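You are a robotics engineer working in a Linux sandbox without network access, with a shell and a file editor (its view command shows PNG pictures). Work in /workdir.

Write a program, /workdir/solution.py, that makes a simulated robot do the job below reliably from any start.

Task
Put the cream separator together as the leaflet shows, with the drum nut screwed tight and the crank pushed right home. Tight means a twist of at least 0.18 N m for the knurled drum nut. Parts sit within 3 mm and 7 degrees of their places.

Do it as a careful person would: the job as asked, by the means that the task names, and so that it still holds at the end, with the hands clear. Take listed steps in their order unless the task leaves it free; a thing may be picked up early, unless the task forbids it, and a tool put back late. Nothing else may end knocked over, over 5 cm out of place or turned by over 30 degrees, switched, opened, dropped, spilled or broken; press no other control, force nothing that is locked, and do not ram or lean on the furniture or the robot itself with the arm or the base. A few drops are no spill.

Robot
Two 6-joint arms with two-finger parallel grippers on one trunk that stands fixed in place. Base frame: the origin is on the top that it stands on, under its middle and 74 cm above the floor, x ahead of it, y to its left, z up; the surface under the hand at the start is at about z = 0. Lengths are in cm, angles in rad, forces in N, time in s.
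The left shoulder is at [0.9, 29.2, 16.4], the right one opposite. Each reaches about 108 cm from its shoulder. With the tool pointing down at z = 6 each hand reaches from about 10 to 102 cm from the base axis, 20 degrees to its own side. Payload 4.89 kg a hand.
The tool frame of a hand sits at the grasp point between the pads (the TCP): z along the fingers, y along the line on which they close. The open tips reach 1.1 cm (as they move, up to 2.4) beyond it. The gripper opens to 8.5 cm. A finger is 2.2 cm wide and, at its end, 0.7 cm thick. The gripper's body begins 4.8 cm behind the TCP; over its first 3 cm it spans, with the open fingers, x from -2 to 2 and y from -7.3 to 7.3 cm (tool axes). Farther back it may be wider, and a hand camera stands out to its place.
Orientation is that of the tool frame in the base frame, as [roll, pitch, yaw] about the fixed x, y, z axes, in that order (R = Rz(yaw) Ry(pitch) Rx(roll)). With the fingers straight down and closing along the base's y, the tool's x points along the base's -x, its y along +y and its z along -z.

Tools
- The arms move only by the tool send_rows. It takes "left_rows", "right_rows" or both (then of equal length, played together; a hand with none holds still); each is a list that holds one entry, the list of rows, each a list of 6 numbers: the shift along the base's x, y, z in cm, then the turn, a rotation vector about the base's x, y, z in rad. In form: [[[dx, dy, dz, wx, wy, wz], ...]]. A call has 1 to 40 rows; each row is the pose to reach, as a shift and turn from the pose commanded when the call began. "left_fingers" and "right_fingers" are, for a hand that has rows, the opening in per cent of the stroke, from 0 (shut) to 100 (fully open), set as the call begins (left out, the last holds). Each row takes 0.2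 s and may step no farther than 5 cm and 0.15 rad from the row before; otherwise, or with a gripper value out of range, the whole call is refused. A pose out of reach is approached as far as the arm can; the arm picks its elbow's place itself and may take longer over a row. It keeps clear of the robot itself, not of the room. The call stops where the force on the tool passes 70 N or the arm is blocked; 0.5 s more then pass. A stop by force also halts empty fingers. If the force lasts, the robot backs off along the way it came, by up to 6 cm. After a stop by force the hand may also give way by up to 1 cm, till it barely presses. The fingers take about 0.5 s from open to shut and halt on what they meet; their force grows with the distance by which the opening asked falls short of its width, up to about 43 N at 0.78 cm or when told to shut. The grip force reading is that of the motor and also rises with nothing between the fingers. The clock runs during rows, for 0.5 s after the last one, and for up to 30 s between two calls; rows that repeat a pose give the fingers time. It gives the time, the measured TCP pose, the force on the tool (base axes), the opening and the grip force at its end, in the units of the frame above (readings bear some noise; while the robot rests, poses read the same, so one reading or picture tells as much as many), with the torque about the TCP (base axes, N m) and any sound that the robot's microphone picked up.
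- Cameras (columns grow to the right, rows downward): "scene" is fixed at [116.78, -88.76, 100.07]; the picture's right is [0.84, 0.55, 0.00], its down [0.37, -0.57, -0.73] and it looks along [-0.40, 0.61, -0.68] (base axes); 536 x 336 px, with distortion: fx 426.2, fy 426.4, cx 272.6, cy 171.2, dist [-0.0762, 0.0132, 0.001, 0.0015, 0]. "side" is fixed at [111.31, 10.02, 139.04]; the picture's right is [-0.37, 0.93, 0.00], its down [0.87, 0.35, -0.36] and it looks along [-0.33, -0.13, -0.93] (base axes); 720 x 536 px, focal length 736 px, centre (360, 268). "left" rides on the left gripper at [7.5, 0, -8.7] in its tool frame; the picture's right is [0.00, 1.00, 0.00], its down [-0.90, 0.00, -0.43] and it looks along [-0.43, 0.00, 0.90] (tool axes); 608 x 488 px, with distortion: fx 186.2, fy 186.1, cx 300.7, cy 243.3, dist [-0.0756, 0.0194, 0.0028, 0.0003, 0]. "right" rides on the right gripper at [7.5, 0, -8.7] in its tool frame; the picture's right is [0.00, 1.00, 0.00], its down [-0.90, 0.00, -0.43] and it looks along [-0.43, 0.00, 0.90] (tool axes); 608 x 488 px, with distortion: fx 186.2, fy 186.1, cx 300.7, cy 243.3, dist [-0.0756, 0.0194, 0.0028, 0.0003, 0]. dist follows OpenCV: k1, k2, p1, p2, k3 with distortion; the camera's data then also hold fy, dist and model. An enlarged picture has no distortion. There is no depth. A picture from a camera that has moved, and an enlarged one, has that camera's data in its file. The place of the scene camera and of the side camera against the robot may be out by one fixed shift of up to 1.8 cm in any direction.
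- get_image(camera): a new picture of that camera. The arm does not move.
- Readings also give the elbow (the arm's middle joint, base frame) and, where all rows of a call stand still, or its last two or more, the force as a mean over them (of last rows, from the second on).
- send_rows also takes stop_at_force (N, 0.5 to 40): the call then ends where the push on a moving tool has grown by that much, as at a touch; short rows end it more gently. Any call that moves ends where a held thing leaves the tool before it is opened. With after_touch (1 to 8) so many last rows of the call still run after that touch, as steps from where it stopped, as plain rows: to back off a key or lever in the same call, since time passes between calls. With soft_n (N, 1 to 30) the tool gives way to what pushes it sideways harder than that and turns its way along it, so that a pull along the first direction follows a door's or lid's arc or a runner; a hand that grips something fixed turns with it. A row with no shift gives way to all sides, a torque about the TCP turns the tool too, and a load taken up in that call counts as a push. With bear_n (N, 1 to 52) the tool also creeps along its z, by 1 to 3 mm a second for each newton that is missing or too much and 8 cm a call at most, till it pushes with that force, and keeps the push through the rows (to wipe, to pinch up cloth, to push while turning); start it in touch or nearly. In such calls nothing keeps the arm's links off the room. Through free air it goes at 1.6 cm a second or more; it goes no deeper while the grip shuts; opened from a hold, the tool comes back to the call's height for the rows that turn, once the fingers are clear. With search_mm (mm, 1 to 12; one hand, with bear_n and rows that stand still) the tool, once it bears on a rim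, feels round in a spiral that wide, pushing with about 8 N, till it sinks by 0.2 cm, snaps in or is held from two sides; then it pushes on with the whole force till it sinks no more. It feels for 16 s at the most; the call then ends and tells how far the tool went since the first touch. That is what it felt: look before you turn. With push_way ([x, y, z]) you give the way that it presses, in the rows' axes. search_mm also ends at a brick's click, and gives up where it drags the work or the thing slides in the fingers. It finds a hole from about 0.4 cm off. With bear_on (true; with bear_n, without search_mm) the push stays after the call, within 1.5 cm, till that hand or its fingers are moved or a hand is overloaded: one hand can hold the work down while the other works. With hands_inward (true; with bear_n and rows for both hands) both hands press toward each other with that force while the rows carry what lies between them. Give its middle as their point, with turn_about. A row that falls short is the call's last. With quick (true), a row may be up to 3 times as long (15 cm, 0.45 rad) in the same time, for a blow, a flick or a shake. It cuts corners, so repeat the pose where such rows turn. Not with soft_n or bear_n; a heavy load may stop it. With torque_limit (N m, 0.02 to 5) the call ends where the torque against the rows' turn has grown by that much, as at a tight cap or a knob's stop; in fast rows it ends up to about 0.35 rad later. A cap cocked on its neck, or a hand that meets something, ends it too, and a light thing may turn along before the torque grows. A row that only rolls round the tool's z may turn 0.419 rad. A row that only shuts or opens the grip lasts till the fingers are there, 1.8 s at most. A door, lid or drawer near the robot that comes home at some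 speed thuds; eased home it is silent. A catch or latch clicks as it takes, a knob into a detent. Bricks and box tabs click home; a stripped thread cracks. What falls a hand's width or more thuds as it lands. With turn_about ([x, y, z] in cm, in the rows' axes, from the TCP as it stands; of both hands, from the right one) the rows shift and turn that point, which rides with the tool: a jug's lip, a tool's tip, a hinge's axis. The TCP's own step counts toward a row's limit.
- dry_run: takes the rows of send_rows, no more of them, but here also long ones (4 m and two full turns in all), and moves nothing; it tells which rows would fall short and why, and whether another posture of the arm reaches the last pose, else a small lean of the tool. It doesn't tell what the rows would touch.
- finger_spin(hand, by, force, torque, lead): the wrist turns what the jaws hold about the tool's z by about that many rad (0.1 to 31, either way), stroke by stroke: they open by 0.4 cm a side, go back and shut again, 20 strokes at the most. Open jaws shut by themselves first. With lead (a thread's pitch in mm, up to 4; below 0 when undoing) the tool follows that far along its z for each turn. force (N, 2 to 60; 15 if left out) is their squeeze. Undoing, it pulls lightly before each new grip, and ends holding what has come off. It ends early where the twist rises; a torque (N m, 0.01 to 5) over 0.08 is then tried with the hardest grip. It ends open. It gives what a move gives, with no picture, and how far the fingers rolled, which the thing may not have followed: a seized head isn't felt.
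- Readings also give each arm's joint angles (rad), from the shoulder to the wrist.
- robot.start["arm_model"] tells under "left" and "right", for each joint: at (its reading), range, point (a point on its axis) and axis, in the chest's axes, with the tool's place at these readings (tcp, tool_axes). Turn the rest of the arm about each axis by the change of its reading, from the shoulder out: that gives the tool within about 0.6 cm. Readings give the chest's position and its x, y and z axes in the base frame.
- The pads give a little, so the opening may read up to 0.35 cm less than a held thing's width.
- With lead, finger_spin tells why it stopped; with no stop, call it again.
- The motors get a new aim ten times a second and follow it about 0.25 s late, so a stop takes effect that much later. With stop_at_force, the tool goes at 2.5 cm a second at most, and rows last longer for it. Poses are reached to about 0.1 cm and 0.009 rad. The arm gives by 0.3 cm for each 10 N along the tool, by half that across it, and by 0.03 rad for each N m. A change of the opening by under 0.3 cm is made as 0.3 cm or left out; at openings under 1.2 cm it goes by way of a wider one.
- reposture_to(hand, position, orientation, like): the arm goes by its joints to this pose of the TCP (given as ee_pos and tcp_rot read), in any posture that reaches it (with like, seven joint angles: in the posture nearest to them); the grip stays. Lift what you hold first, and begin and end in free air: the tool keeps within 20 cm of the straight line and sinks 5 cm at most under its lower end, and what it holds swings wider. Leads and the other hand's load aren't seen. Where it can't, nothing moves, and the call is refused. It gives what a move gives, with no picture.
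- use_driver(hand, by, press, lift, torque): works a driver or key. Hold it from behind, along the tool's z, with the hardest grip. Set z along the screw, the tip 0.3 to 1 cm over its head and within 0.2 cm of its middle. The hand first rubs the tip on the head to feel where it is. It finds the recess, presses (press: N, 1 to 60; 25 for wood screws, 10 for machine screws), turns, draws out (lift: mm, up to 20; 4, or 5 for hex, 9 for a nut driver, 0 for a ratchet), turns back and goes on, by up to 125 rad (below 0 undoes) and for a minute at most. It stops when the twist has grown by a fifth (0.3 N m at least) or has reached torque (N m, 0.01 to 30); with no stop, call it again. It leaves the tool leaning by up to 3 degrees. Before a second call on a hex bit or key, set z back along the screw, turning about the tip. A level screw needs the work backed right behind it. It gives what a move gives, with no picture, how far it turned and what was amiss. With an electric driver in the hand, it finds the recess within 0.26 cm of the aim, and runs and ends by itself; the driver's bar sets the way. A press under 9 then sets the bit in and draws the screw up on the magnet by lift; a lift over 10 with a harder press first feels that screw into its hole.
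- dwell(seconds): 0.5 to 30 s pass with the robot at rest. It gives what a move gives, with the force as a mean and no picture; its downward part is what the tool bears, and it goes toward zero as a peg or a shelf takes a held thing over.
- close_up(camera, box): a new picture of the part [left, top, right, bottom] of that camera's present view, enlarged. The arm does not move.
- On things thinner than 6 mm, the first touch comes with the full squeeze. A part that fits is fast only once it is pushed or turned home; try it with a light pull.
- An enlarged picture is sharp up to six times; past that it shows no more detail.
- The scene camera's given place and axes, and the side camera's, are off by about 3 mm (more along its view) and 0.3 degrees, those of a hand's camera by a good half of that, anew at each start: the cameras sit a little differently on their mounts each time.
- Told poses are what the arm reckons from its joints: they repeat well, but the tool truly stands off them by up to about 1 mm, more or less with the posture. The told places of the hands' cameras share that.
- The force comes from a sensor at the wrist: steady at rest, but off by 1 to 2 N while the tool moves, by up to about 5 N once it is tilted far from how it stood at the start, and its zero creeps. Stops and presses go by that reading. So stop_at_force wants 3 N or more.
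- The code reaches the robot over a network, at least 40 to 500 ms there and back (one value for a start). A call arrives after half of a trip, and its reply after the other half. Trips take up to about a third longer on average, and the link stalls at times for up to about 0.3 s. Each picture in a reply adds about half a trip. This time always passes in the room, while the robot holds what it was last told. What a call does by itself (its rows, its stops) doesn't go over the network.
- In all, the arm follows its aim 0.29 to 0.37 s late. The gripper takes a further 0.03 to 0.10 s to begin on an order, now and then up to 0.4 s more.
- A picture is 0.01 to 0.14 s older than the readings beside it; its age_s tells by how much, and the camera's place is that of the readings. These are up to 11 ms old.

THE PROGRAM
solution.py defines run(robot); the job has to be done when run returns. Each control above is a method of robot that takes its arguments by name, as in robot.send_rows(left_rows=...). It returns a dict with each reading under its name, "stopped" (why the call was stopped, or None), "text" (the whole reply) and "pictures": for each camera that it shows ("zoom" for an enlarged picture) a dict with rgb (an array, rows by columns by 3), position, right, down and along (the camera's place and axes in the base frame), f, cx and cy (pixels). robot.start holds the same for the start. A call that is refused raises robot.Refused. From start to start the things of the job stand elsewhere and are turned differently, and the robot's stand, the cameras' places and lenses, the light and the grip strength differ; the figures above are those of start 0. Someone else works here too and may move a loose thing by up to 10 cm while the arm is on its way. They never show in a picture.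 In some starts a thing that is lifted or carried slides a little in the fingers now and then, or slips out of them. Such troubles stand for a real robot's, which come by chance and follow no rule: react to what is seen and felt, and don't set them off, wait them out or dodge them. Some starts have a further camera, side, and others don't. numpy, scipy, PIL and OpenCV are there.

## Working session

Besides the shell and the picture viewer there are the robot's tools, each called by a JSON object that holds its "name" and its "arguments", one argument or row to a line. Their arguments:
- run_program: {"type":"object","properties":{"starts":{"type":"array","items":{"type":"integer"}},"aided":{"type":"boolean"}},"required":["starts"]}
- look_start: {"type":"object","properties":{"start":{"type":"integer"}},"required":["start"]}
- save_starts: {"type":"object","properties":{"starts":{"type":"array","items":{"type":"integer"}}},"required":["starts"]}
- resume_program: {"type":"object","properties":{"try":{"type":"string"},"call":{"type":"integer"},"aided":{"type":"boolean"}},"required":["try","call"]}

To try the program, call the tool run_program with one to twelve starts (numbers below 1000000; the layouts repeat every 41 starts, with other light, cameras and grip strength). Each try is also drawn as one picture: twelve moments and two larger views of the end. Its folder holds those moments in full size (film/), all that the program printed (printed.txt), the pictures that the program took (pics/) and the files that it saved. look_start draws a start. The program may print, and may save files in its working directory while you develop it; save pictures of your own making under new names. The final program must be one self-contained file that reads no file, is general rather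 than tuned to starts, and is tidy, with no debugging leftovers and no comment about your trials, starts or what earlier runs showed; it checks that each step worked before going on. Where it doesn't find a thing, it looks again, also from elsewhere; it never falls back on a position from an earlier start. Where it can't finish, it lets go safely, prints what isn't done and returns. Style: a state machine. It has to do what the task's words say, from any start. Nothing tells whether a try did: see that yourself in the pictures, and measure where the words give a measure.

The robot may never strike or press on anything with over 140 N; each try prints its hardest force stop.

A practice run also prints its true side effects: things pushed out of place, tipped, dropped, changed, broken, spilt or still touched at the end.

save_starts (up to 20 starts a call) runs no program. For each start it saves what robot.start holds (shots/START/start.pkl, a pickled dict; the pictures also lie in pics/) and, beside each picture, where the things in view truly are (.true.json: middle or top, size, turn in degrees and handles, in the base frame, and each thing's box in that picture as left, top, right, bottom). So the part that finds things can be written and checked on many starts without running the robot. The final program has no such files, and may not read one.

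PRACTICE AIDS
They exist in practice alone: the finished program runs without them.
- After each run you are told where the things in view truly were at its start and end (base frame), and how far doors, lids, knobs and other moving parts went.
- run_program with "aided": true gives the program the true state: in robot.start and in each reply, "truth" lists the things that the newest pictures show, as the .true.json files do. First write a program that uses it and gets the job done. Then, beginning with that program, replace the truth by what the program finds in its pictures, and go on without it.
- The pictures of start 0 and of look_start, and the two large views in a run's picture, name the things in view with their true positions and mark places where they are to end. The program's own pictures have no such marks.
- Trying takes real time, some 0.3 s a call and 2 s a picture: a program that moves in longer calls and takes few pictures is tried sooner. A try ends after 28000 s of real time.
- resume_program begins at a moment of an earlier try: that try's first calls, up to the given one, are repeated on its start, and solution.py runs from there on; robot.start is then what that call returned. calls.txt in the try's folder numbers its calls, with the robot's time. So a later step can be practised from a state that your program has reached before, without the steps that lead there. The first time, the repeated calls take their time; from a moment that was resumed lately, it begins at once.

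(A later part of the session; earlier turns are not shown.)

{"name": "run_program", "arguments": {
  "starts": [98,99,100,102,103,107,110,113,116,120],
  "aided": false
}}

```text
start 98: the program ran to its end; ended at 1436 s after 509 calls; force stops 0; side effects: none; picture: runs/049_start98/film.png
truly, at the start (base frame, cm): separator stand middle [55.5, -2.0, 5.2], turned 107.0 degrees; drum bottom middle [33.3, -38.8, 4.9], turned 88.0 degrees; drum seal middle [44.4, -40.2, 1.9], turned 90.0 degrees; milk distributor middle [42.2, -30.9, 3.1], turned 123.0 degrees; cone disc middle [67.1, -52.6, 1.6], turned 175.0 degrees; cone disc middle [69.6, -40.2, 2.5], turned 90.0 degrees; cone disc middle [69.6, -31.8, 2.5], turned 90.0 degrees; cone disc middle [69.1, -10.1, 0.8], turned -168.0 degrees; cone disc middle [58.0, -51.9, 1.6], turned -60.0 degrees; cone disc middle [61.2, -40.2, 2.5], turned 90.0 degrees; cone disc middle [61.2, -31.8, 2.5], turned 90.0 degrees; brass cone middle [66.3, -22.0, 1.9], turned -121.0 degrees; drum hood middle [44.4, -23.4, 4.0], turned 90.0 degrees; milk float middle [52.8, -40.2, 1.8], turned 90.0 degrees; milk stopper middle [53.4, -34.6, 1.4], turned 119.0 degrees; separator crank middle [52.9, -23.5, 1.8], turned 90.0 degrees
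truly, at the end (base frame, cm): separator stand middle [55.5, -2.1, 5.2], turned 107.0 degrees; drum bottom middle [56.2, -4.3, 10.7], turned 103.0 degrees; drum seal middle [56.2, -4.3, 7.8], turned 132.0 degrees; milk distributor middle [56.2, -4.3, 10.3], turned 136.0 degrees; cone disc middle [56.2, -4.3, 11.8], turned -152.0 degrees; cone disc middle [56.2, -4.3, 11.3], turned 124.0 degrees; cone disc middle [56.2, -4.3, 10.4], turned 102.0 degrees; cone disc middle [56.3, -4.2, 9.4], turned -157.0 degrees; cone disc middle [56.3, -4.2, 8.9], turned -25.0 degrees; cone disc middle [56.2, -4.2, 10.9], turned 124.0 degrees; cone disc middle [56.2, -4.3, 9.9], turned 102.0 degrees; brass cone middle [56.2, -4.3, 12.6], turned -108.0 degrees; drum hood middle [56.2, -4.3, 11.1], turned 111.0 degrees; milk float middle [56.2, -4.2, 18.1], turned 129.0 degrees; milk stopper middle [56.2, -4.3, 23.5], turned 105.0 degrees; separator crank middle [52.7, 7.3, 4.9], turned 107.0 degrees
146 s, drum bottom: in place
228 s, seal: in place
261 s, distributor: in place
310 s, cone disc: in place
349 s, cone disc: in place
388 s, cone disc: in place
428 s, cone disc: in place
464 s, cone disc: in place
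499 s, cone disc: in place
541 s, cone disc: in place
577 s, brass cone: in place
615 s, hood: in place
827 s, drum nut: in place
884 s, steel spout: in place
927 s, cream spout: in place
965 s, float chamber: in place
1007 s, float: in place
1054 s, tank: in place
1087 s, stopper: the fingers missed it
1099 s, stopper: it isn't where it was
1197 s, stopper: in place
1286 s, crank: put down to be taken anew
1335 s, crank: put down to be taken anew
1413 s, crank: in place
The separator is put together.

start 99: the program ran to its end; ended at 1451 s after 509 calls; force stops 2, the hardest at 70 N; side effects: none; picture: runs/049_start99/film.png
truly, at the start (base frame, cm): separator stand middle [42.9, 2.0, 5.2], turned -154.0 degrees; drum bottom middle [23.8, -36.0, 4.9], turned -2.0 degrees; drum seal middle [34.4, -30.2, 1.9], turned 90.0 degrees; milk distributor middle [34.4, -21.8, 3.1], turned 90.0 degrees; cone disc middle [61.2, -42.1, 1.6], turned -43.0 degrees; cone disc middle [62.2, -32.9, 1.6], turned 83.0 degrees; cone disc middle [63.8, -21.2, 1.6], turned -109.0 degrees; cone disc middle [45.1, 18.4, 0.8], turned -75.0 degrees; cone disc middle [48.9, -43.4, 1.5], turned 172.0 degrees; cone disc middle [51.2, -30.2, 2.5], turned 90.0 degrees; cone disc middle [51.2, -21.8, 2.5], turned 90.0 degrees; brass cone middle [58.4, -5.4, 1.1], turned 179.0 degrees; drum hood middle [34.4, -13.4, 4.0], turned 90.0 degrees; milk float middle [42.8, -30.2, 1.8], turned 90.0 degrees; milk stopper middle [43.0, -23.9, 1.4], turned -101.0 degrees; separator crank middle [42.9, -13.5, 1.8], turned 90.0 degrees
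truly, at the end (base frame, cm): separator stand middle [42.9, 2.0, 5.2], turned -154.0 degrees; drum bottom middle [45.0, 3.0, 10.7], turned 25.0 degrees; drum seal middle [45.0, 3.0, 7.8], turned 60.0 degrees; milk distributor middle [45.0, 3.0, 10.3], turned 115.0 degrees; cone disc middle [45.0, 2.9, 11.3], turned 4.0 degrees; cone disc middle [45.0, 3.0, 10.9], turned 129.0 degrees; cone disc middle [45.0, 3.0, 9.9], turned -84.0 degrees; cone disc middle [45.0, 2.9, 8.9], turned -73.0 degrees; cone disc middle [45.0, 2.9, 11.8], turned -118.0 degrees; cone disc middle [45.0, 3.0, 10.4], turned 138.0 degrees; cone disc middle [45.0, 2.9, 9.4], turned 115.0 degrees; brass cone middle [45.0, 3.0, 12.6], turned -177.0 degrees; drum hood middle [45.0, 3.0, 11.1], turned 98.0 degrees; milk float middle [45.0, 3.0, 18.1], turned 115.0 degrees; milk stopper middle [45.0, 2.9, 23.5], turned -154.0 degrees; separator crank middle [34.2, -2.3, 4.9], turned -154.0 degrees
129 s, drum bottom: it isn't where it was
226 s, drum bottom: in place
298 s: stopped in row 8 (right hand): the force on the tool passed its limit at 70 N (the readings are from after the stop); the commanded pose is now the measured one
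346 s, seal: in place
382 s, distributor: in place
422 s, cone disc: in place
466 s, cone disc: in place
507 s, cone disc: in place
550 s, cone disc: in place
568 s: stopped in row 1 (right hand): the force on the tool passed its limit at 70 N (the readings are from after the stop); the commanded pose is now the measured one
592 s, cone disc: in place
639 s, cone disc: in place
686 s, cone disc: in place
719 s, brass cone: in place
760 s, hood: in place
978 s, drum nut: in place
1048 s, steel spout: in place
1095 s, cream spout: in place
1132 s, float chamber: in place
1168 s, float: in place
1219 s, tank: in place
1276 s, stopper: put down to be taken anew
1332 s, stopper: in place
1426 s, crank: in place
The separator is put together.

start 100: the program ran to its end; ended at 1530 s after 499 calls; force stops 0; side effects: none; picture: runs/049_start100/film.png
truly, at the start (base frame, cm): separator stand middle [43.7, 14.5, 5.2], turned -98.0 degrees; drum bottom middle [22.0, -23.7, 4.9], turned -55.0 degrees; drum seal middle [34.4, -25.2, 1.9], turned 90.0 degrees; milk distributor middle [38.8, -16.7, 3.1], turned -25.0 degrees; cone disc middle [58.6, -39.6, 1.3], turned -23.0 degrees; cone disc middle [61.3, -29.9, 1.6], turned 15.0 degrees; cone disc middle [61.7, -20.5, 1.6], turned -68.0 degrees; cone disc middle [61.8, 11.2, 0.8], turned -154.0 degrees; cone disc middle [51.2, -33.6, 2.5], turned 90.0 degrees; cone disc middle [51.2, -25.2, 2.5], turned 90.0 degrees; cone disc middle [51.2, -16.8, 2.5], turned 90.0 degrees; brass cone middle [61.3, 2.0, 1.1], turned 96.0 degrees; drum hood middle [34.4, -8.4, 4.0], turned 90.0 degrees; milk float middle [44.5, -29.1, 1.8], turned -11.0 degrees; milk stopper middle [65.0, -9.2, 1.2], turned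 -112.0 degrees; separator crank middle [42.9, -8.5, 1.8], turned 90.0 degrees
truly, at the end (base frame, cm): separator stand middle [43.7, 14.5, 5.2], turned -98.0 degrees; drum bottom middle [44.0, 16.7, 10.7], turned -99.0 degrees; drum seal middle [44.0, 16.7, 7.8], turned 131.0 degrees; milk distributor middle [44.0, 16.8, 10.3], turned 10.0 degrees; cone disc middle [44.1, 16.7, 11.8], turned 32.0 degrees; cone disc middle [44.0, 16.8, 11.3], turned 49.0 degrees; cone disc middle [44.0, 16.8, 9.9], turned -32.0 degrees; cone disc middle [44.0, 16.7, 8.9], turned -138.0 degrees; cone disc middle [44.0, 16.8, 10.9], turned 126.0 degrees; cone disc middle [44.0, 16.8, 10.4], turned 125.0 degrees; cone disc middle [44.1, 16.7, 9.4], turned 125.0 degrees; brass cone middle [44.0, 16.8, 12.6], turned 109.0 degrees; drum hood middle [44.0, 16.8, 11.1], turned 100.0 degrees; milk float middle [44.0, 16.7, 18.1], turned 26.0 degrees; milk stopper middle [44.0, 16.7, 23.5], turned 81.0 degrees; separator crank middle [42.3, 4.8, 4.9], turned -98.0 degrees
138 s, drum bottom: it isn't where it was
239 s, drum bottom: in place
364 s, seal: in place
406 s, distributor: in place
452 s, cone disc: in place
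498 s, cone disc: in place
545 s, cone disc: in place
594 s, cone disc: in place
638 s, cone disc: in place
686 s, cone disc: in place
740 s, cone disc: in place
778 s, brass cone: in place
820 s, hood: in place
1038 s, drum nut: in place
1101 s, steel spout: in place
1162 s, cream spout: in place
1204 s, float chamber: in place
1247 s, float: in place
1315 s, tank: in place
1394 s, stopper: in place
1424 s, crank: the fingers missed it
1504 s, crank: in place
The separator is put together.

start 102: the program ran to its end; ended at 2210 s after 699 calls; force stops 0; side effects: none; picture: runs/049_start102/film.png
truly, at the start (base frame, cm): separator stand middle [54.8, 6.5, 5.2], turned 90.0 degrees; drum bottom middle [31.0, -31.6, 2.0], turned -160.0 degrees; drum seal middle [44.4, -25.2, 1.9], turned 90.0 degrees; milk distributor middle [44.4, -16.8, 3.1], turned 90.0 degrees; cone disc middle [74.3, -34.7, 1.5], turned -1.0 degrees; cone disc middle [69.6, -25.2, 2.5], turned 90.0 degrees; cone disc middle [69.6, -16.8, 2.5], turned 90.0 degrees; cone disc middle [67.0, 6.4, 0.8], turned 102.0 degrees; cone disc middle [61.2, -33.6, 2.5], turned 90.0 degrees; cone disc middle [61.2, -25.2, 2.5], turned 90.0 degrees; cone disc middle [61.2, -16.8, 2.5], turned 90.0 degrees; brass cone middle [59.8, 22.7, 1.1], turned -86.0 degrees; drum hood middle [44.4, -8.4, 4.0], turned 90.0 degrees; milk float middle [52.8, -25.2, 1.8], turned 90.0 degrees; milk stopper middle [52.1, -39.1, 0.9], turned -103.0 degrees; separator crank middle [52.9, -8.5, 1.8], turned 90.0 degrees
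truly, at the end (base frame, cm): separator stand middle [54.8, 6.5, 5.2], turned 90.0 degrees; drum bottom middle [54.8, 4.2, 10.7], turned -4.0 degrees; drum seal middle [54.8, 4.1, 7.8], turned 157.0 degrees; milk distributor middle [54.8, 4.1, 10.3], turned 107.0 degrees; cone disc middle [54.8, 4.1, 11.8], turned 38.0 degrees; cone disc middle [54.8, 4.2, 10.9], turned 131.0 degrees; cone disc middle [54.8, 4.1, 9.9], turned 84.0 degrees; cone disc middle [54.8, 4.1, 8.9], turned 96.0 degrees; cone disc middle [54.8, 4.1, 11.3], turned 133.0 degrees; cone disc middle [54.8, 4.1, 10.4], turned 105.0 degrees; cone disc middle [54.8, 4.1, 9.4], turned 101.0 degrees; brass cone middle [54.7, 4.2, 12.6], turned -88.0 degrees; drum hood middle [54.8, 4.2, 11.1], turned 88.0 degrees; milk float middle [54.9, 4.2, 18.1], turned 115.0 degrees; milk stopper middle [54.8, 4.2, 23.5], turned 84.0 degrees; separator crank middle [54.8, 16.2, 4.9], turned 90.0 degrees
120 s, drum bottom: no way to it
126 s, drum bottom: no way to it
131 s, drum bottom: no way to it
142 s, drum bottom: there is no room to take it
221 s, drum bottom: put down to be taken anew
263 s, drum bottom: in place
373 s, seal: in place
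408 s, distributor: in place
444 s, cone disc: in place
491 s, cone disc: in place
537 s, cone disc: in place
573 s, cone disc: in place
622 s, cone disc: in place
666 s, cone disc: in place
707 s, cone disc: in place
736 s, brass cone: in place
772 s, hood: in place
986 s, drum nut: in place
1044 s, steel spout: in place
1088 s, cream spout: in place
1129 s, float chamber: in place
1165 s, float: in place
1214 s, tank: in place
1273 s, stopper: in place
1330 s, crank: put down to be taken anew
1372 s, crank: put down to be taken anew
1505 s, crank: put down to be taken anew
1626 s, crank: put down to be taken anew
1746 s, crank: put down to be taken anew
1830 s, crank: no way to it
1843 s, crank: there is no room to take it
1966 s, crank: put down to be taken anew
2119 s, crank: the fingers missed it
2187 s, crank: in place
The separator is put together.

start 103: the program ran to its end; ended at 1760 s after 588 calls; force stops 0; side effects: none; picture: runs/049_start103/film.png
truly, at the start (base frame, cm): separator stand middle [53.9, -3.5, 5.2], turned 91.0 degrees; drum bottom middle [30.6, -47.9, 2.0], turned 67.0 degrees; drum seal middle [44.6, -38.8, 1.9], turned 90.0 degrees; milk distributor middle [46.4, -31.4, 3.1], turned -25.0 degrees; cone disc middle [73.1, -51.9, 1.3], turned 75.0 degrees; cone disc middle [75.3, -43.6, 1.4], turned -112.0 degrees; cone disc middle [73.8, -31.2, 1.6], turned 78.0 degrees; cone disc middle [71.5, -14.7, 0.8], turned -153.0 degrees; cone disc middle [59.0, -52.0, 1.5], turned -48.0 degrees; cone disc middle [61.4, -38.8, 2.5], turned 90.0 degrees; cone disc middle [61.4, -30.4, 2.5], turned 90.0 degrees; brass cone middle [66.7, -0.9, 1.1], turned 4.0 degrees; drum hood middle [44.5, -22.0, 4.0],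 turned 90.0 degrees; milk float middle [53.4, -36.3, 1.8], turned -161.0 degrees; milk stopper middle [53.0, -30.4, 4.6], turned 90.0 degrees; separator crank middle [53.0, -22.1, 1.8], turned 90.0 degrees
truly, at the end (base frame, cm): separator stand middle [53.9, -3.5, 5.2], turned 91.0 degrees; drum bottom middle [53.9, -5.8, 10.7], turned -1.0 degrees; drum seal middle [53.9, -5.8, 7.8], turned 130.0 degrees; milk distributor middle [53.9, -5.8, 10.3], turned -3.0 degrees; cone disc middle [53.9, -5.8, 10.9], turned 119.0 degrees; cone disc middle [53.9, -5.7, 11.8], turned -69.0 degrees; cone disc middle [53.9, -5.7, 10.4], turned 98.0 degrees; cone disc middle [53.9, -5.8, 9.4], turned -137.0 degrees; cone disc middle [53.9, -5.7, 11.3], turned 16.0 degrees; cone disc middle [53.9, -5.8, 8.9], turned 112.0 degrees; cone disc middle [53.9, -5.7, 9.9], turned 112.0 degrees; brass cone middle [54.0, -5.8, 12.6], turned 4.0 degrees; drum hood middle [53.9, -5.8, 11.1], turned 96.0 degrees; milk float middle [53.8, -5.6, 18.1], turned -136.0 degrees; milk stopper middle [53.9, -5.7, 23.5], turned 90.0 degrees; separator crank middle [53.7, 6.3, 4.9], turned 91.0 degrees
179 s, drum bottom: put down to be taken anew
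250 s, drum bottom: put down to be taken anew
283 s, drum bottom: in place
360 s, seal: in place
393 s, distributor: in place
418 s, cone disc: it has left the fingers
515 s, cone disc: in place
554 s, cone disc: in place
592 s, cone disc: in place
628 s, cone disc: in place
675 s, cone disc: in place
718 s, cone disc: in place
757 s, cone disc: in place
793 s, brass cone: in place
828 s, hood: in place
1042 s, drum nut: in place
1082 s, steel spout: it has left the fingers
1234 s, steel spout: in place
1280 s, cream spout: in place
1316 s, float chamber: in place
1355 s, float: in place
1404 s, tank: in place
1446 s, stopper: in place
1522 s, crank: put down to be taken anew
1582 s, crank: it has left the fingers
1738 s, crank: in place
The separator is put together.

start 107: the program ran to its end; ended at 1515 s after 536 calls; force stops 0; side effects: none; picture: runs/049_start107/film.png
truly, at the start (base frame, cm): separator stand middle [47.0, 9.4, 5.2], turned 103.0 degrees; drum bottom middle [25.0, -24.3, 4.9], turned -29.0 degrees; drum seal middle [34.4, -25.2, 1.9], turned 90.0 degrees; milk distributor middle [37.8, -16.2, 3.1], turned -29.0 degrees; cone disc middle [56.8, -36.0, 1.6], turned 126.0 degrees; cone disc middle [59.6, -25.2, 2.5], turned 90.0 degrees; cone disc middle [59.6, -16.8, 2.5], turned 90.0 degrees; cone disc middle [60.6, 1.8, 0.8], turned -42.0 degrees; cone disc middle [47.9, -35.8, 1.6], turned -48.0 degrees; cone disc middle [51.2, -25.2, 2.5], turned 90.0 degrees; cone disc middle [51.2, -16.8, 2.5], turned 90.0 degrees; brass cone middle [55.1, -6.9, 1.9], turned 153.0 degrees; drum hood middle [34.4, -8.4, 4.0], turned 90.0 degrees; milk float middle [42.8, -25.2, 1.8], turned 90.0 degrees; milk stopper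 middle [45.3, -15.4, 1.4], turned -136.0 degrees; separator crank middle [42.9, -8.5, 1.8], turned 90.0 degrees
truly, at the end (base frame, cm): separator stand middle [47.0, 9.4, 5.2], turned 103.0 degrees; drum bottom middle [47.5, 7.2, 10.7], turned -80.0 degrees; drum seal middle [47.5, 7.2, 7.8], turned 111.0 degrees; milk distributor middle [47.6, 7.2, 10.3], turned -19.0 degrees; cone disc middle [47.6, 7.2, 11.8], turned 159.0 degrees; cone disc middle [47.6, 7.2, 10.9], turned 123.0 degrees; cone disc middle [47.6, 7.3, 9.9], turned 123.0 degrees; cone disc middle [47.6, 7.2, 8.9], turned -33.0 degrees; cone disc middle [47.6, 7.2, 11.3], turned 8.0 degrees; cone disc middle [47.6, 7.2, 10.4], turned 123.0 degrees; cone disc middle [47.6, 7.2, 9.4], turned 124.0 degrees; brass cone middle [47.6, 7.2, 12.6], turned 163.0 degrees; drum hood middle [47.6, 7.2, 11.1], turned 102.0 degrees; milk float middle [47.5, 7.2, 18.1], turned 125.0 degrees; milk stopper middle [47.6, 7.3, 23.5], turned 102.0 degrees; separator crank middle [44.9, 18.9, 4.9], turned 103.0 degrees
151 s, drum bottom: in place
223 s, seal: in place
255 s, distributor: in place
295 s, cone disc: in place
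334 s, cone disc: in place
373 s, cone disc: in place
414 s, cone disc: in place
447 s, cone disc: in place
484 s, cone disc: in place
522 s, cone disc: in place
556 s, brass cone: in place
593 s, hood: in place
805 s, drum nut: in place
859 s, steel spout: in place
901 s, cream spout: in place
945 s, float chamber: in place
982 s, float: in place
1034 s, tank: in place
1095 s, stopper: put down to be taken anew
1141 s, stopper: put down to be taken anew
1163 s, stopper: there is no room to take it
1275 s, stopper: in place
1348 s, crank: put down to be taken anew
1411 s, crank: put down to be taken anew
1492 s, crank: in place
The separator is put together.

start 110: the program ran to its end; ended at 1413 s after 510 calls; force stops 0; side effects: none; picture: runs/049_start110/film.png
truly, at the start (base frame, cm): separator stand middle [44.7, 5.9, 5.2], turned -25.0 degrees; drum bottom middle [25.9, -42.3, 4.6], turned 20.0 degrees; drum seal middle [34.4, -30.2, 1.9], turned 90.0 degrees; milk distributor middle [36.7, -21.3, 3.1], turned -110.0 degrees; cone disc middle [59.6, -38.6, 2.5], turned 90.0 degrees; cone disc middle [59.6, -30.2, 2.5], turned 90.0 degrees; cone disc middle [59.6, -21.8, 2.5], turned 90.0 degrees; cone disc middle [55.1, -14.1, 1.6], turned 143.0 degrees; cone disc middle [50.2, -42.1, 1.6], turned 90.0 degrees; cone disc middle [51.2, -30.2, 2.5], turned 90.0 degrees; cone disc middle [51.2, -21.8, 2.5], turned 90.0 degrees; brass cone middle [60.7, -0.2, 1.1], turned 7.0 degrees; drum hood middle [33.3, -7.5, 3.7], turned -87.0 degrees; milk float middle [43.5, -34.6, 1.8], turned -8.0 degrees; milk stopper middle [44.3, -24.0, 1.4], turned -36.0 degrees; separator crank middle [42.9, -13.5, 1.8], turned 90.0 degrees
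truly, at the end (base frame, cm): separator stand middle [44.7, 5.9, 5.2], turned -25.0 degrees; drum bottom middle [42.6, 6.9, 10.7], turned 62.0 degrees; drum seal middle [42.6, 6.9, 7.8], turned 50.0 degrees; milk distributor middle [42.6, 6.9, 10.3], turned -92.0 degrees; cone disc middle [42.7, 6.9, 11.3], turned 131.0 degrees; cone disc middle [42.7, 6.9, 10.9], turned 131.0 degrees; cone disc middle [42.7, 6.9, 9.9], turned 130.0 degrees; cone disc middle [42.7, 6.9, 8.9], turned 162.0 degrees; cone disc middle [42.7, 6.9, 11.8], turned 152.0 degrees; cone disc middle [42.7, 6.9, 10.4], turned 130.0 degrees; cone disc middle [42.7, 6.9, 9.4], turned 108.0 degrees; brass cone middle [42.7, 6.9, 12.6], turned 23.0 degrees; drum hood middle [42.6, 6.9, 11.1], turned -93.0 degrees; milk float middle [42.6, 6.9, 18.1], turned 34.0 degrees; milk stopper middle [42.6, 6.7, 23.5], turned 154.0 degrees; separator crank middle [53.5, 1.7, 4.9], turned -25.0 degrees
154 s, drum bottom: put down to be taken anew
188 s, drum bottom: in place
269 s, seal: in place
303 s, distributor: in place
345 s, cone disc: in place
387 s, cone disc: in place
428 s, cone disc: in place
470 s, cone disc: in place
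506 s, cone disc: in place
542 s, cone disc: in place
583 s, cone disc: in place
620 s, brass cone: in place
663 s, hood: in place
904 s, drum nut: in place
958 s, steel spout: in place
1015 s, cream spout: in place
1056 s, float chamber: in place
1099 s, float: in place
1144 s, tank: in place
1165 s, stopper: there is no room to take it
1271 s, stopper: in place
1319 s, crank: put down to be taken anew
1388 s, crank: in place
The separator is put together.

start 113: the program ran to its end; ended at 1868 s after 612 calls; force stops 0; side effects: none; picture: runs/049_start113/film.png
truly, at the start (base frame, cm): separator stand middle [62.5, 14.5, 5.2], turned 1.0 degrees; drum bottom middle [36.5, -30.7, 4.6], turned 178.0 degrees; drum seal middle [44.4, -20.2, 1.9], turned 90.0 degrees; milk distributor middle [47.3, -13.5, 3.1], turned -87.0 degrees; cone disc middle [73.2, -33.0, 1.3], turned -79.0 degrees; cone disc middle [69.6, -20.2, 2.5], turned 90.0 degrees; cone disc middle [69.6, -11.8, 2.5], turned 90.0 degrees; cone disc middle [68.1, 30.6, 1.3], turned -20.0 degrees; cone disc middle [57.5, -33.7, 1.4], turned -127.0 degrees; cone disc middle [61.2, -20.2, 2.5], turned 90.0 degrees; cone disc middle [61.2, -11.8, 2.5], turned 90.0 degrees; brass cone middle [61.2, -3.4, 2.8], turned 90.0 degrees; drum hood middle [44.4, -3.4, 4.0], turned 90.0 degrees; milk float middle [53.2, -19.0, 1.8], turned -10.0 degrees; milk stopper middle [54.7, -10.4, 1.4], turned 36.0 degrees; separator crank middle [52.9, -3.5, 1.8], turned 90.0 degrees
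truly, at the end (base frame, cm): separator stand middle [62.5, 14.5, 5.2], turned 1.0 degrees; drum bottom middle [60.2, 14.5, 10.7], turned 178.0 degrees; drum seal middle [60.2, 14.5, 7.8], turned 145.0 degrees; milk distributor middle [60.2, 14.5, 10.3], turned -69.0 degrees; cone disc middle [60.2, 14.5, 11.3], turned -38.0 degrees; cone disc middle [60.2, 14.5, 10.9], turned 133.0 degrees; cone disc middle [60.2, 14.4, 9.9], turned 110.0 degrees; cone disc middle [60.2, 14.5, 10.4], turned -46.0 degrees; cone disc middle [60.2, 14.5, 11.8], turned -82.0 degrees; cone disc middle [60.3, 14.4, 9.4], turned 108.0 degrees; cone disc middle [60.3, 14.5, 8.9], turned 109.0 degrees; brass cone middle [60.2, 14.5, 12.6], turned 109.0 degrees; drum hood middle [60.2, 14.5, 11.1], turned 92.0 degrees; milk float middle [60.2, 14.5, 18.1], turned 14.0 degrees; milk stopper middle [60.3, 14.4, 23.5], turned -178.0 degrees; separator crank middle [72.2, 14.6, 4.9], turned 1.0 degrees
133 s, drum bottom: the fingers missed it
152 s, drum bottom: the fingers missed it
182 s, drum bottom: put down to be taken anew
225 s, drum bottom: in place
301 s, seal: in place
337 s, distributor: in place
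376 s, cone disc: in place
419 s, cone disc: in place
457 s, cone disc: in place
500 s, cone disc: in place
540 s, cone disc: in place
586 s, cone disc: in place
630 s, cone disc: in place
664 s, brass cone: in place
703 s, hood: in place
928 s, drum nut: in place
979 s, steel spout: in place
1036 s, cream spout: in place
1071 s, float chamber: in place
1108 s, float: in place
1160 s, tank: in place
1214 s, stopper: put down to be taken anew
1276 s, stopper: in place
1340 s, crank: put down to be taken anew
1390 s, crank: it has left the fingers
1527 s, crank: put down to be taken anew
1575 s, crank: it has left the fingers
1721 s, crank: put down to be taken anew
1767 s, crank: put down to be taken anew
1845 s, crank: in place
The separator is put together.

start 116: the program ran to its end; ended at 1255 s after 472 calls; force stops 0; side effects: none; picture: runs/049_start116/film.png
truly, at the start (base frame, cm): separator stand middle [55.7, 9.4, 5.2], turned -112.0 degrees; drum bottom middle [40.8, -36.5, 5.7], turned 15.0 degrees; drum seal middle [44.4, -25.2, 1.9], turned 90.0 degrees; milk distributor middle [44.4, -16.8, 3.1], turned 90.0 degrees; cone disc middle [74.3, -32.6, 1.5], turned -15.0 degrees; cone disc middle [69.6, -25.2, 2.5], turned 90.0 degrees; cone disc middle [69.6, -16.8, 2.5], turned 90.0 degrees; cone disc middle [70.9, 0.3, 0.8], turned -49.0 degrees; cone disc middle [65.4, -31.9, 1.6], turned 88.0 degrees; cone disc middle [61.2, -25.2, 2.5], turned 90.0 degrees; cone disc middle [61.2, -16.8, 2.5], turned 90.0 degrees; brass cone middle [70.5, 14.9, 1.1], turned 66.0 degrees; drum hood middle [44.4, -8.4, 4.0], turned 90.0 degrees; milk float middle [52.8, -25.2, 1.8], turned 90.0 degrees; milk stopper middle [53.4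, -19.5, 1.4], turned 126.0 degrees; separator crank middle [52.9, -8.5, 1.8], turned 90.0 degrees
truly, at the end (base frame, cm): separator stand middle [55.7, 9.4, 5.2], turned -112.0 degrees; drum bottom middle [56.6, 11.5, 10.7], turned -24.0 degrees; drum seal middle [56.6, 11.4, 7.8], turned 85.0 degrees; milk distributor middle [56.6, 11.5, 10.3], turned 111.0 degrees; cone disc middle [56.6, 11.5, 11.8], turned 29.0 degrees; cone disc middle [56.6, 11.5, 10.9], turned 106.0 degrees; cone disc middle [56.6, 11.5, 9.9], turned 110.0 degrees; cone disc middle [56.6, 11.5, 8.9], turned -50.0 degrees; cone disc middle [56.6, 11.5, 11.3], turned 131.0 degrees; cone disc middle [56.6, 11.5, 10.4], turned 111.0 degrees; cone disc middle [56.6, 11.5, 9.4], turned 111.0 degrees; brass cone middle [56.5, 11.4, 12.6], turned 61.0 degrees; drum hood middle [56.6, 11.5, 11.1], turned 112.0 degrees; milk float middle [56.6, 11.5, 18.1], turned 112.0 degrees; milk stopper middle [56.7, 11.4, 23.5], turned 68.0 degrees; separator crank middle [52.0, 0.4, 4.9], turned -112.0 degrees
156 s, drum bottom: in place
231 s, seal: in place
267 s, distributor: in place
308 s, cone disc: in place
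349 s, cone disc: in place
388 s, cone disc: in place
429 s, cone disc: in place
464 s, cone disc: in place
502 s, cone disc: in place
547 s, cone disc: in place
584 s, brass cone: in place
622 s, hood: in place
840 s, drum nut: in place
900 s, steel spout: in place
948 s, cream spout: in place
981 s, float chamber: in place
1019 s, float: in place
1065 s, tank: in place
1118 s, stopper: put down to be taken anew
1163 s, stopper: in place
1232 s, crank: in place
The separator is put together.

start 120: the program ran to its end; ended at 1306 s after 489 calls; force stops 0; side effects: none; picture: runs/049_start120/film.png
truly, at the start (base frame, cm): separator stand middle [55.9, 5.7, 5.2], turned 91.0 degrees; drum bottom middle [33.4, -41.7, 4.9], turned -91.0 degrees; drum seal middle [44.4, -30.2, 1.9], turned 90.0 degrees; milk distributor middle [37.1, -28.1, 2.3], turned -89.0 degrees; cone disc middle [71.1, -44.5, 1.3], turned -63.0 degrees; cone disc middle [74.6, -31.6, 1.5], turned 105.0 degrees; cone disc middle [69.6, -21.8, 2.5], turned 90.0 degrees; cone disc middle [67.7, 12.5, 0.8], turned 118.0 degrees; cone disc middle [58.7, -44.1, 1.4], turned 20.0 degrees; cone disc middle [61.2, -30.2, 2.5], turned 90.0 degrees; cone disc middle [61.2, -21.8, 2.5], turned 90.0 degrees; brass cone middle [67.2, -6.0, 1.1], turned -87.0 degrees; drum hood middle [44.1, -12.6, 4.0], turned 6.0 degrees; milk float middle [52.8, -30.2, 1.8], turned 90.0 degrees; milk stopper middle [55.3, -35.7, 1.4], turned 150.0 degrees; separator crank middle [52.9, -13.5, 1.8], turned 90.0 degrees
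truly, at the end (base frame, cm): separator stand middle [55.9, 5.7, 5.2], turned 91.0 degrees; drum bottom middle [56.0, 3.4, 10.7], turned -93.0 degrees; drum seal middle [56.0, 3.5, 7.8], turned -173.0 degrees; milk distributor middle [55.9, 3.4, 10.3], turned -68.0 degrees; cone disc middle [56.0, 3.4, 11.8], turned -20.0 degrees; cone disc middle [55.9, 3.4, 10.9], turned 125.0 degrees; cone disc middle [55.9, 3.4, 8.9], turned 112.0 degrees; cone disc middle [55.9, 3.3, 9.4], turned 116.0 degrees; cone disc middle [56.0, 3.4, 11.3], turned 64.0 degrees; cone disc middle [55.9, 3.3, 10.4], turned 112.0 degrees; cone disc middle [55.9, 3.3, 9.9], turned 111.0 degrees; brass cone middle [55.9, 3.4, 12.6], turned -92.0 degrees; drum hood middle [55.9, 3.4, 11.1], turned 26.0 degrees; milk float middle [55.9, 3.4, 18.1], turned 113.0 degrees; milk stopper middle [55.9, 3.5, 23.5], turned 91.0 degrees; separator crank middle [55.9, 15.4, 4.9], turned 91.0 degrees
146 s, drum bottom: in place
218 s, seal: in place
252 s, distributor: in place
293 s, cone disc: in place
328 s, cone disc: in place
363 s, cone disc: in place
400 s, cone disc: in place
441 s, cone disc: in place
484 s, cone disc: in place
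524 s, cone disc: in place
558 s, brass cone: in place
593 s, hood: in place
800 s, drum nut: in place
851 s, steel spout: in place
894 s, cream spout: in place
936 s, float chamber: in place
971 s, float: in place
1017 s, tank: in place
1076 s, stopper: in place
1155 s, crank: put down to be taken anew
1216 s, crank: put down to be taken anew
1284 s, crank: in place
The separator is put together.
```

```bash
cd /workdir/dev; cat > truth_049.json <<'EOF'
{"98":[56.2,-4.3,107],"99":[45.0,3.0,-154],"100":[44.0,16.7,-98],"102":[54.8,4.2,90],"103":[53.9,-5.8,91],"107":[47.5,7.2,103],"110":[42.6,6.9,-25],"113":[60.2,14.5,1],"116":[56.6,11.5,-112],"120":[56.0,3.4,91]}
EOF
cat truth_047.json; timeout 500 python3 t_end.py 049; timeout 300 python3 t_end2.py 049; for s in 98 99 100 102 103 107 110 113 116 120; do echo "== $s"; grep -A1 finger_spin /workdir/runs/049_start$s/calls.txt | cut -c1-170; done
```

```text
{"40":[56.4,2.1,-106],"84":[57.4,10.5,10],"86":[51.6,2.0,27],"88":[61.1,0.5,93],"90":[57.4,13.8,-93],"92":[56.5,-2.5,-135],"94":[44.8,7.2,88],"95":[43.9,9.8,90],"96":[55.1,11.8,97],"97":[52.1,5.8,-52]}
98 cream +1.1(0.64,30) +0.2(0.78,40) | steel -0.4(0.33,15)
99 cream -1.0(0.62,17) +0.3(0.81,22) -0.6(0.56,36) | steel +0.2(0.82,20)
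100 cream -0.3(0.65,32) | steel -0.4(0.54,27)
102 cream +0.6(0.65,23) -0.2(0.53,15) +0.2(0.79,36) | steel +0.4(0.44,15) -0.3(0.43,24)
103 cream +0.7(0.66,25) -0.5(0.66,15) -0.5(0.62,32) | steel +0.5(0.67,15) +0.5(0.59,26)
107 cream -0.4(0.68,27) -0.1(0.74,45) | steel -0.6(0.69,14) -0.4(0.67,25)
110 cream +0.6(0.57,22) | steel +0.1(0.60,37)
113 cream +0.3(0.73,35) +0.1(0.69,40) | steel -1.1(0.59,30)
116 cream +0.2(0.65,31) +0.6(0.52,39)
120 cream +0.2(0.75,25) -1.4(0.52,15) +0.1(0.55,47) | steel +0.3(0.66,16) +0.2(0.67,28)
== 98
299 709.4 s finger_spin
300 710.5 s send_rows
--
303 784.9 s finger_spin
304 786.0 s send_rows
--
307 823.9 s finger_spin
308 825.3 s send_rows
== 99
330 861.2 s finger_spin
331 862.5 s send_rows
--
334 935.1 s finger_spin
335 936.4 s send_rows
--
338 974.6 s finger_spin
339 976.3 s send_rows
== 100
327 921.6 s finger_spin
328 923.0 s send_rows
--
331 995.6 s finger_spin
332 997.0 s send_rows
--
335 1034.7 s finger_spin
336 1036.3 s send_rows
== 102
351 869.7 s finger_spin
352 871.0 s send_rows
--
355 942.8 s finger_spin
356 943.9 s send_rows
--
359 982.6 s finger_spin
360 984.2 s send_rows
== 103
363 928.8 s finger_spin
364 929.9 s send_rows
--
367 1000.1 s finger_spin
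368 1001.2 s send_rows
--
371 1038.6 s finger_spin
372 1039.9 s send_rows
== 107
301 689.6 s finger_spin
302 690.8 s send_rows
--
305 762.5 s finger_spin
306 763.7 s send_rows
--
309 801.5 s finger_spin
310 803.0 s send_rows
== 110
320 788.6 s finger_spin
321 789.8 s send_rows
--
324 862.0 s finger_spin
325 863.2 s send_rows
--
328 900.5 s finger_spin
329 901.8 s send_rows
== 113
334 799.4 s finger_spin
335 800.5 s send_rows
--
338 873.2 s finger_spin
339 874.4 s send_rows
--
342 924.8 s finger_spin
343 926.1 s send_rows
== 116
302 724.0 s finger_spin
303 725.1 s send_rows
--
306 798.6 s finger_spin
307 799.7 s send_rows
--
310 837.2 s finger_spin
311 838.5 s send_rows
== 120
303 687.4 s finger_spin
304 688.5 s send_rows
--
307 759.0 s finger_spin
308 760.1 s send_rows
--
311 797.4 s finger_spin
312 798.9 s send_rows
multiprocessing.pool.RemoteTraceback: 
"""
Traceback (most recent call last):
  File "/workdir/dev/t_end2.py", line 21, in one
    im=np.hstack(ims); cv2.putText(im,str(n),(5,25),0,.8,(0,255,255),2); cv2.imwrite('/tmp/st_%s.jpg'%n,im)
ValueError: all the input array dimensions except for the concatenation axis must match exactly, but along dimension 0, the array at index 0 has size 260 and the array at index 3 has size 0
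"""

The above exception was the direct cause of the following exception:

Traceback (most recent call last):
  File "/workdir/dev/t_end2.py", line 25, in <module>
    for s in Pool(2).imap(one,[(b,n,v) for n,v in json.load(open('truth_%s.json'%b)).items()]): print(s,flush=True)
             ~~~~~~~~~~~~^^^^^^^^^^^^^^^^^^^^^^^^^^^^^^^^^^^^^^^^^^^^^^^^^^^^^^^^^^^^^^^^^^^^^
ValueError: all the input array dimensions except for the concatenation axis must match exactly, but along dimension 0, the array at index 0 has size 260 and the array at index 3 has size 0
```

```bash
cd /workdir/dev; cat t_end2.py; sed -i 's/im=np.hstack(ims);/im=np.hstack([i for i in ims if i.shape[0]==260]);/' t_end2.py; timeout 300 python3 t_end2.py 049; ls /tmp/end_*.jpg /tmp/st_*.jpg; cat t_end.py
```

```text
from t_pipe import *
import sys
def one(a):
    batch,n,(x,y,yaw)=a
    R='/workdir/runs/%s_start%s'%(batch,n)
    pics=sorted(glob.glob(R+'/pics/*_zoom.png'),key=lambda f:int(f.split('/')[-1].split('_')[0]))[-4:]
    vs=[v for v in map(view,pics) if not v.scene]
    M=upright((x,y,0),np.radians(yaw)); seat={s.part:M@s.seat for s in STEPS}
    # line each camera up on the tank, then fit the stopper freely
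    for v in vs:
        f=fit_shape(TANK,seat[tank],[v],(0.5,0.5,0.3,0,0,0),[(STOPPER,seat[stopper])],blurs=WIDE); v.camera=v.camera.shifted(seat[tank].p-f.pose.p)
    best=None
    for a in [None]+list(np.arange(6)*FULL/6):
        p=seat[stopper] if a is None else seat[stopper].turned(turn(0.07*level(a)),seat[stopper](Z*0.8))
        f=fit_shape(STOPPER,p,vs,(0.1,0.1,0.1,0.1,0.1,0.1),[(TANK,seat[tank])],blurs=(0.25,0.12,0.06))
        if best is None or f.support>best.support: best=f
    f=best; rel=seat[stopper].inv()@f.pose
    ims=[]
    for v in vs:
        im=show(v,STOPPER,f.pose,[(TANK,seat[tank])]); c=v.project([f.pose(Z*4.5)])[0].astype(int); im=np.pad(im,((150,150),(150,150),(0,0)))[c[1]+20:c[1]+280,c[0]+20:c[0]+280]; ims.append(im)
    im=np.hstack(ims); cv2.putText(im,str(n),(5,25),0,.8,(0,255,255),2); cv2.imwrite('/tmp/st_%s.jpg'%n,im)
    return '%s s%.2f n%d foot %s handle %s tilt %.1f turn %.1f total %.1f'%(n,f.support,f.count,rel.p.round(2),(rel(Z*6.9)-Z*6.9).round(2),np.degrees(rel.tilt),np.degrees(rotvec_of(rel.R)[2]),np.degrees(np.linalg.norm(rotvec_of(rel.R))))
if __name__=='__main__':
    b=sys.argv[1]
    for s in Pool(2).imap(one,[(b,n,v) for n,v in json.load(open('truth_%s.json'%b)).items()]): print(s,flush=True)
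98 s0.49 n263 foot [0.02 0.06 0.02] handle [-0.05  0.02  0.02] tilt 0.7 turn -1.4 total 1.6
99 s0.62 n255 foot [-0.01  0.05 -0.11] handle [-0.02  0.01 -0.11] tilt 0.3 turn -0.9 total 1.0
100 s0.66 n215 foot [ 0.03  0.01 -0.08] handle [ 0.    0.02 -0.08] tilt 0.2 turn -1.3 total 1.3
102 s0.51 n250 foot [-0.01  0.08 -0.06] handle [-0.02  0.   -0.06] tilt 0.6 turn -5.9 total 6.0
103 s0.55 n250 foot [-0.01  0.09 -0.  ] handle [-0.03 -0.04 -0.  ] tilt 1.1 turn -0.1 total 1.1
107 s0.50 n187 foot [0.07 0.03 0.01] handle [0.03 0.03 0.  ] tilt 0.3 turn -1.2 total 1.3
110 s0.65 n252 foot [ 0.01 -0.04 -0.02] handle [ 0.03 -0.07 -0.02] tilt 0.3 turn -0.9 total 1.0
113 s0.66 n249 foot [ 0.03  0.01 -0.1 ] handle [-0.03 -0.01 -0.1 ] tilt 0.5 turn 0.7 total 0.8
116 s0.65 n207 foot [ 0.06  0.03 -0.08] handle [ 0.01  0.01 -0.08] tilt 0.5 turn -0.2 total 0.5
120 s0.47 n5 foot [ 0.02 -0.05  0.  ] handle [-0.26  0.32 -0.01] tilt 3.9 turn 0.0 total 3.9
/tmp/end_100.jpg
/tmp/end_102.jpg
/tmp/end_103.jpg
/tmp/end_107.jpg
/tmp/end_110.jpg
/tmp/end_113.jpg
/tmp/end_116.jpg
/tmp/end_120.jpg
/tmp/end_40.jpg
/tmp/end_84.jpg
/tmp/end_86.jpg
/tmp/end_88.jpg
/tmp/end_90.jpg
/tmp/end_92.jpg
/tmp/end_94.jpg
/tmp/end_95.jpg
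/tmp/end_96.jpg
/tmp/end_97.jpg
/tmp/end_98.jpg
/tmp/end_99.jpg
/tmp/st_100.jpg
/tmp/st_102.jpg
/tmp/st_103.jpg
/tmp/st_107.jpg
/tmp/st_110.jpg
/tmp/st_113.jpg
/tmp/st_116.jpg
/tmp/st_120.jpg
/tmp/st_40.jpg
/tmp/st_84.jpg
/tmp/st_86.jpg
/tmp/st_88.jpg
/tmp/st_90.jpg
/tmp/st_92.jpg
/tmp/st_94.jpg
/tmp/st_95.jpg
/tmp/st_96.jpg
/tmp/st_97.jpg
/tmp/st_98.jpg
/tmp/st_99.jpg
from t_pipe import *
import sys
def truth(batch):
    return json.load(open('/workdir/dev/truth_%s.json'%batch))
def one(a):
    batch,n,(x,y,yaw)=a
    R='/workdir/runs/%s_start%s'%(batch,n)
    pics=sorted(glob.glob(R+'/pics/*_zoom.png'),key=lambda f:int(f.split('/')[-1].split('_')[0]))[-4:]
    vs=[view(p) for p in pics]; hand=[v for v in vs if not v.scene]
    M=upright((x,y,0),np.radians(yaw))
    placed={s.part:(s.part.shape,s.seat) for s in STEPS}; placed[stand]=STAND,Pose()
    whole=STAND
    for s in STEPS: whole=whole.joined(s.part.shape,s.seat)
    out='%s'%n; ims=[]
    res={}
    for v in vs:
        # per-view: anchor on the whole machine (absorbs camera error), then fit pipes' yaw
        f=fit_shape(whole,M,[v],(0.5,0.5,0.5,0.003,0.003,0.003),blurs=WIDE); Mv=f.pose
        for part in (steel_spout,cream_spout):
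            others=[(sh,Mv@p) for k,(sh,p) in placed.items() if k is not part]; seat=Mv@placed[part][1]
            g=fit_shape(part.pipe,seat,[v],(0.03,0.03,0.03,0.005,0.005,0.1),others+[(part.core,seat)])
            if g.count>12: res.setdefault(part.name,[]).append('%+.1f(%.2f,%d)'%(np.degrees(wrap(g.pose.yaw-seat.yaw)),g.support,g.count))
        im=v.rgb[:,:,::-1].copy()
        for p in v.project(Mv(seen_edges(whole,Mv,v,())[0])): cv2.circle(im,tuple(int(c) for c in p),1,(0,255,0),-1)
        h=420; im=cv2.resize(im,(int(im.shape[1]*h/im.shape[0]),h),interpolation=cv2.INTER_AREA); cv2.putText(im,str(n),(5,30),0,1,(0,255,255),2); ims.append(im)
    cv2.imwrite('/tmp/end_%s.jpg'%n,np.hstack(ims))
    return out+' '+' | '.join('%s %s'%(k[:5],' '.join(v)) for k,v in res.items())
if __name__=='__main__':
    b=sys.argv[1]
    for s in Pool(2).imap(one,[(b,n,v) for n,v in truth(b).items()]): print(s,flush=True)
```

```bash
cd /workdir; ls runs/049_start120 runs/049_start120/film; python3 - <<'EOF'
import cv2,numpy as np
S=[98,99,100,102,103,107,110,113,116,120]
rows=[]
for s in S:
    im=cv2.imread(f'/tmp/end_{s}.jpg'); h=300; im=cv2.resize(im,(int(im.shape[1]*h/im.shape[0]),h),interpolation=cv2.INTER_AREA); rows.append(im)
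W=max(r.shape[1] for r in rows)
rows=[np.pad(r,((0,4),(0,W-r.shape[1]),(0,0))) for r in rows]
cv2.imwrite('/tmp/endA.png',np.vstack(rows[:5])); cv2.imwrite('/tmp/endB.png',np.vstack(rows[5:])); print(W)
EOF
```

```text
runs/049_start120:
calls.txt
film
film.png
pics
printed.txt
solution.py

runs/049_start120/film:
00_0s.png
01_43s.png
02_69s.png
03_140s.png
04_207s.png
05_298s.png
06_380s.png
07_530s.png
08_801s.png
09_1046s.png
10_1171s.png
11_1306s.png
1609
```

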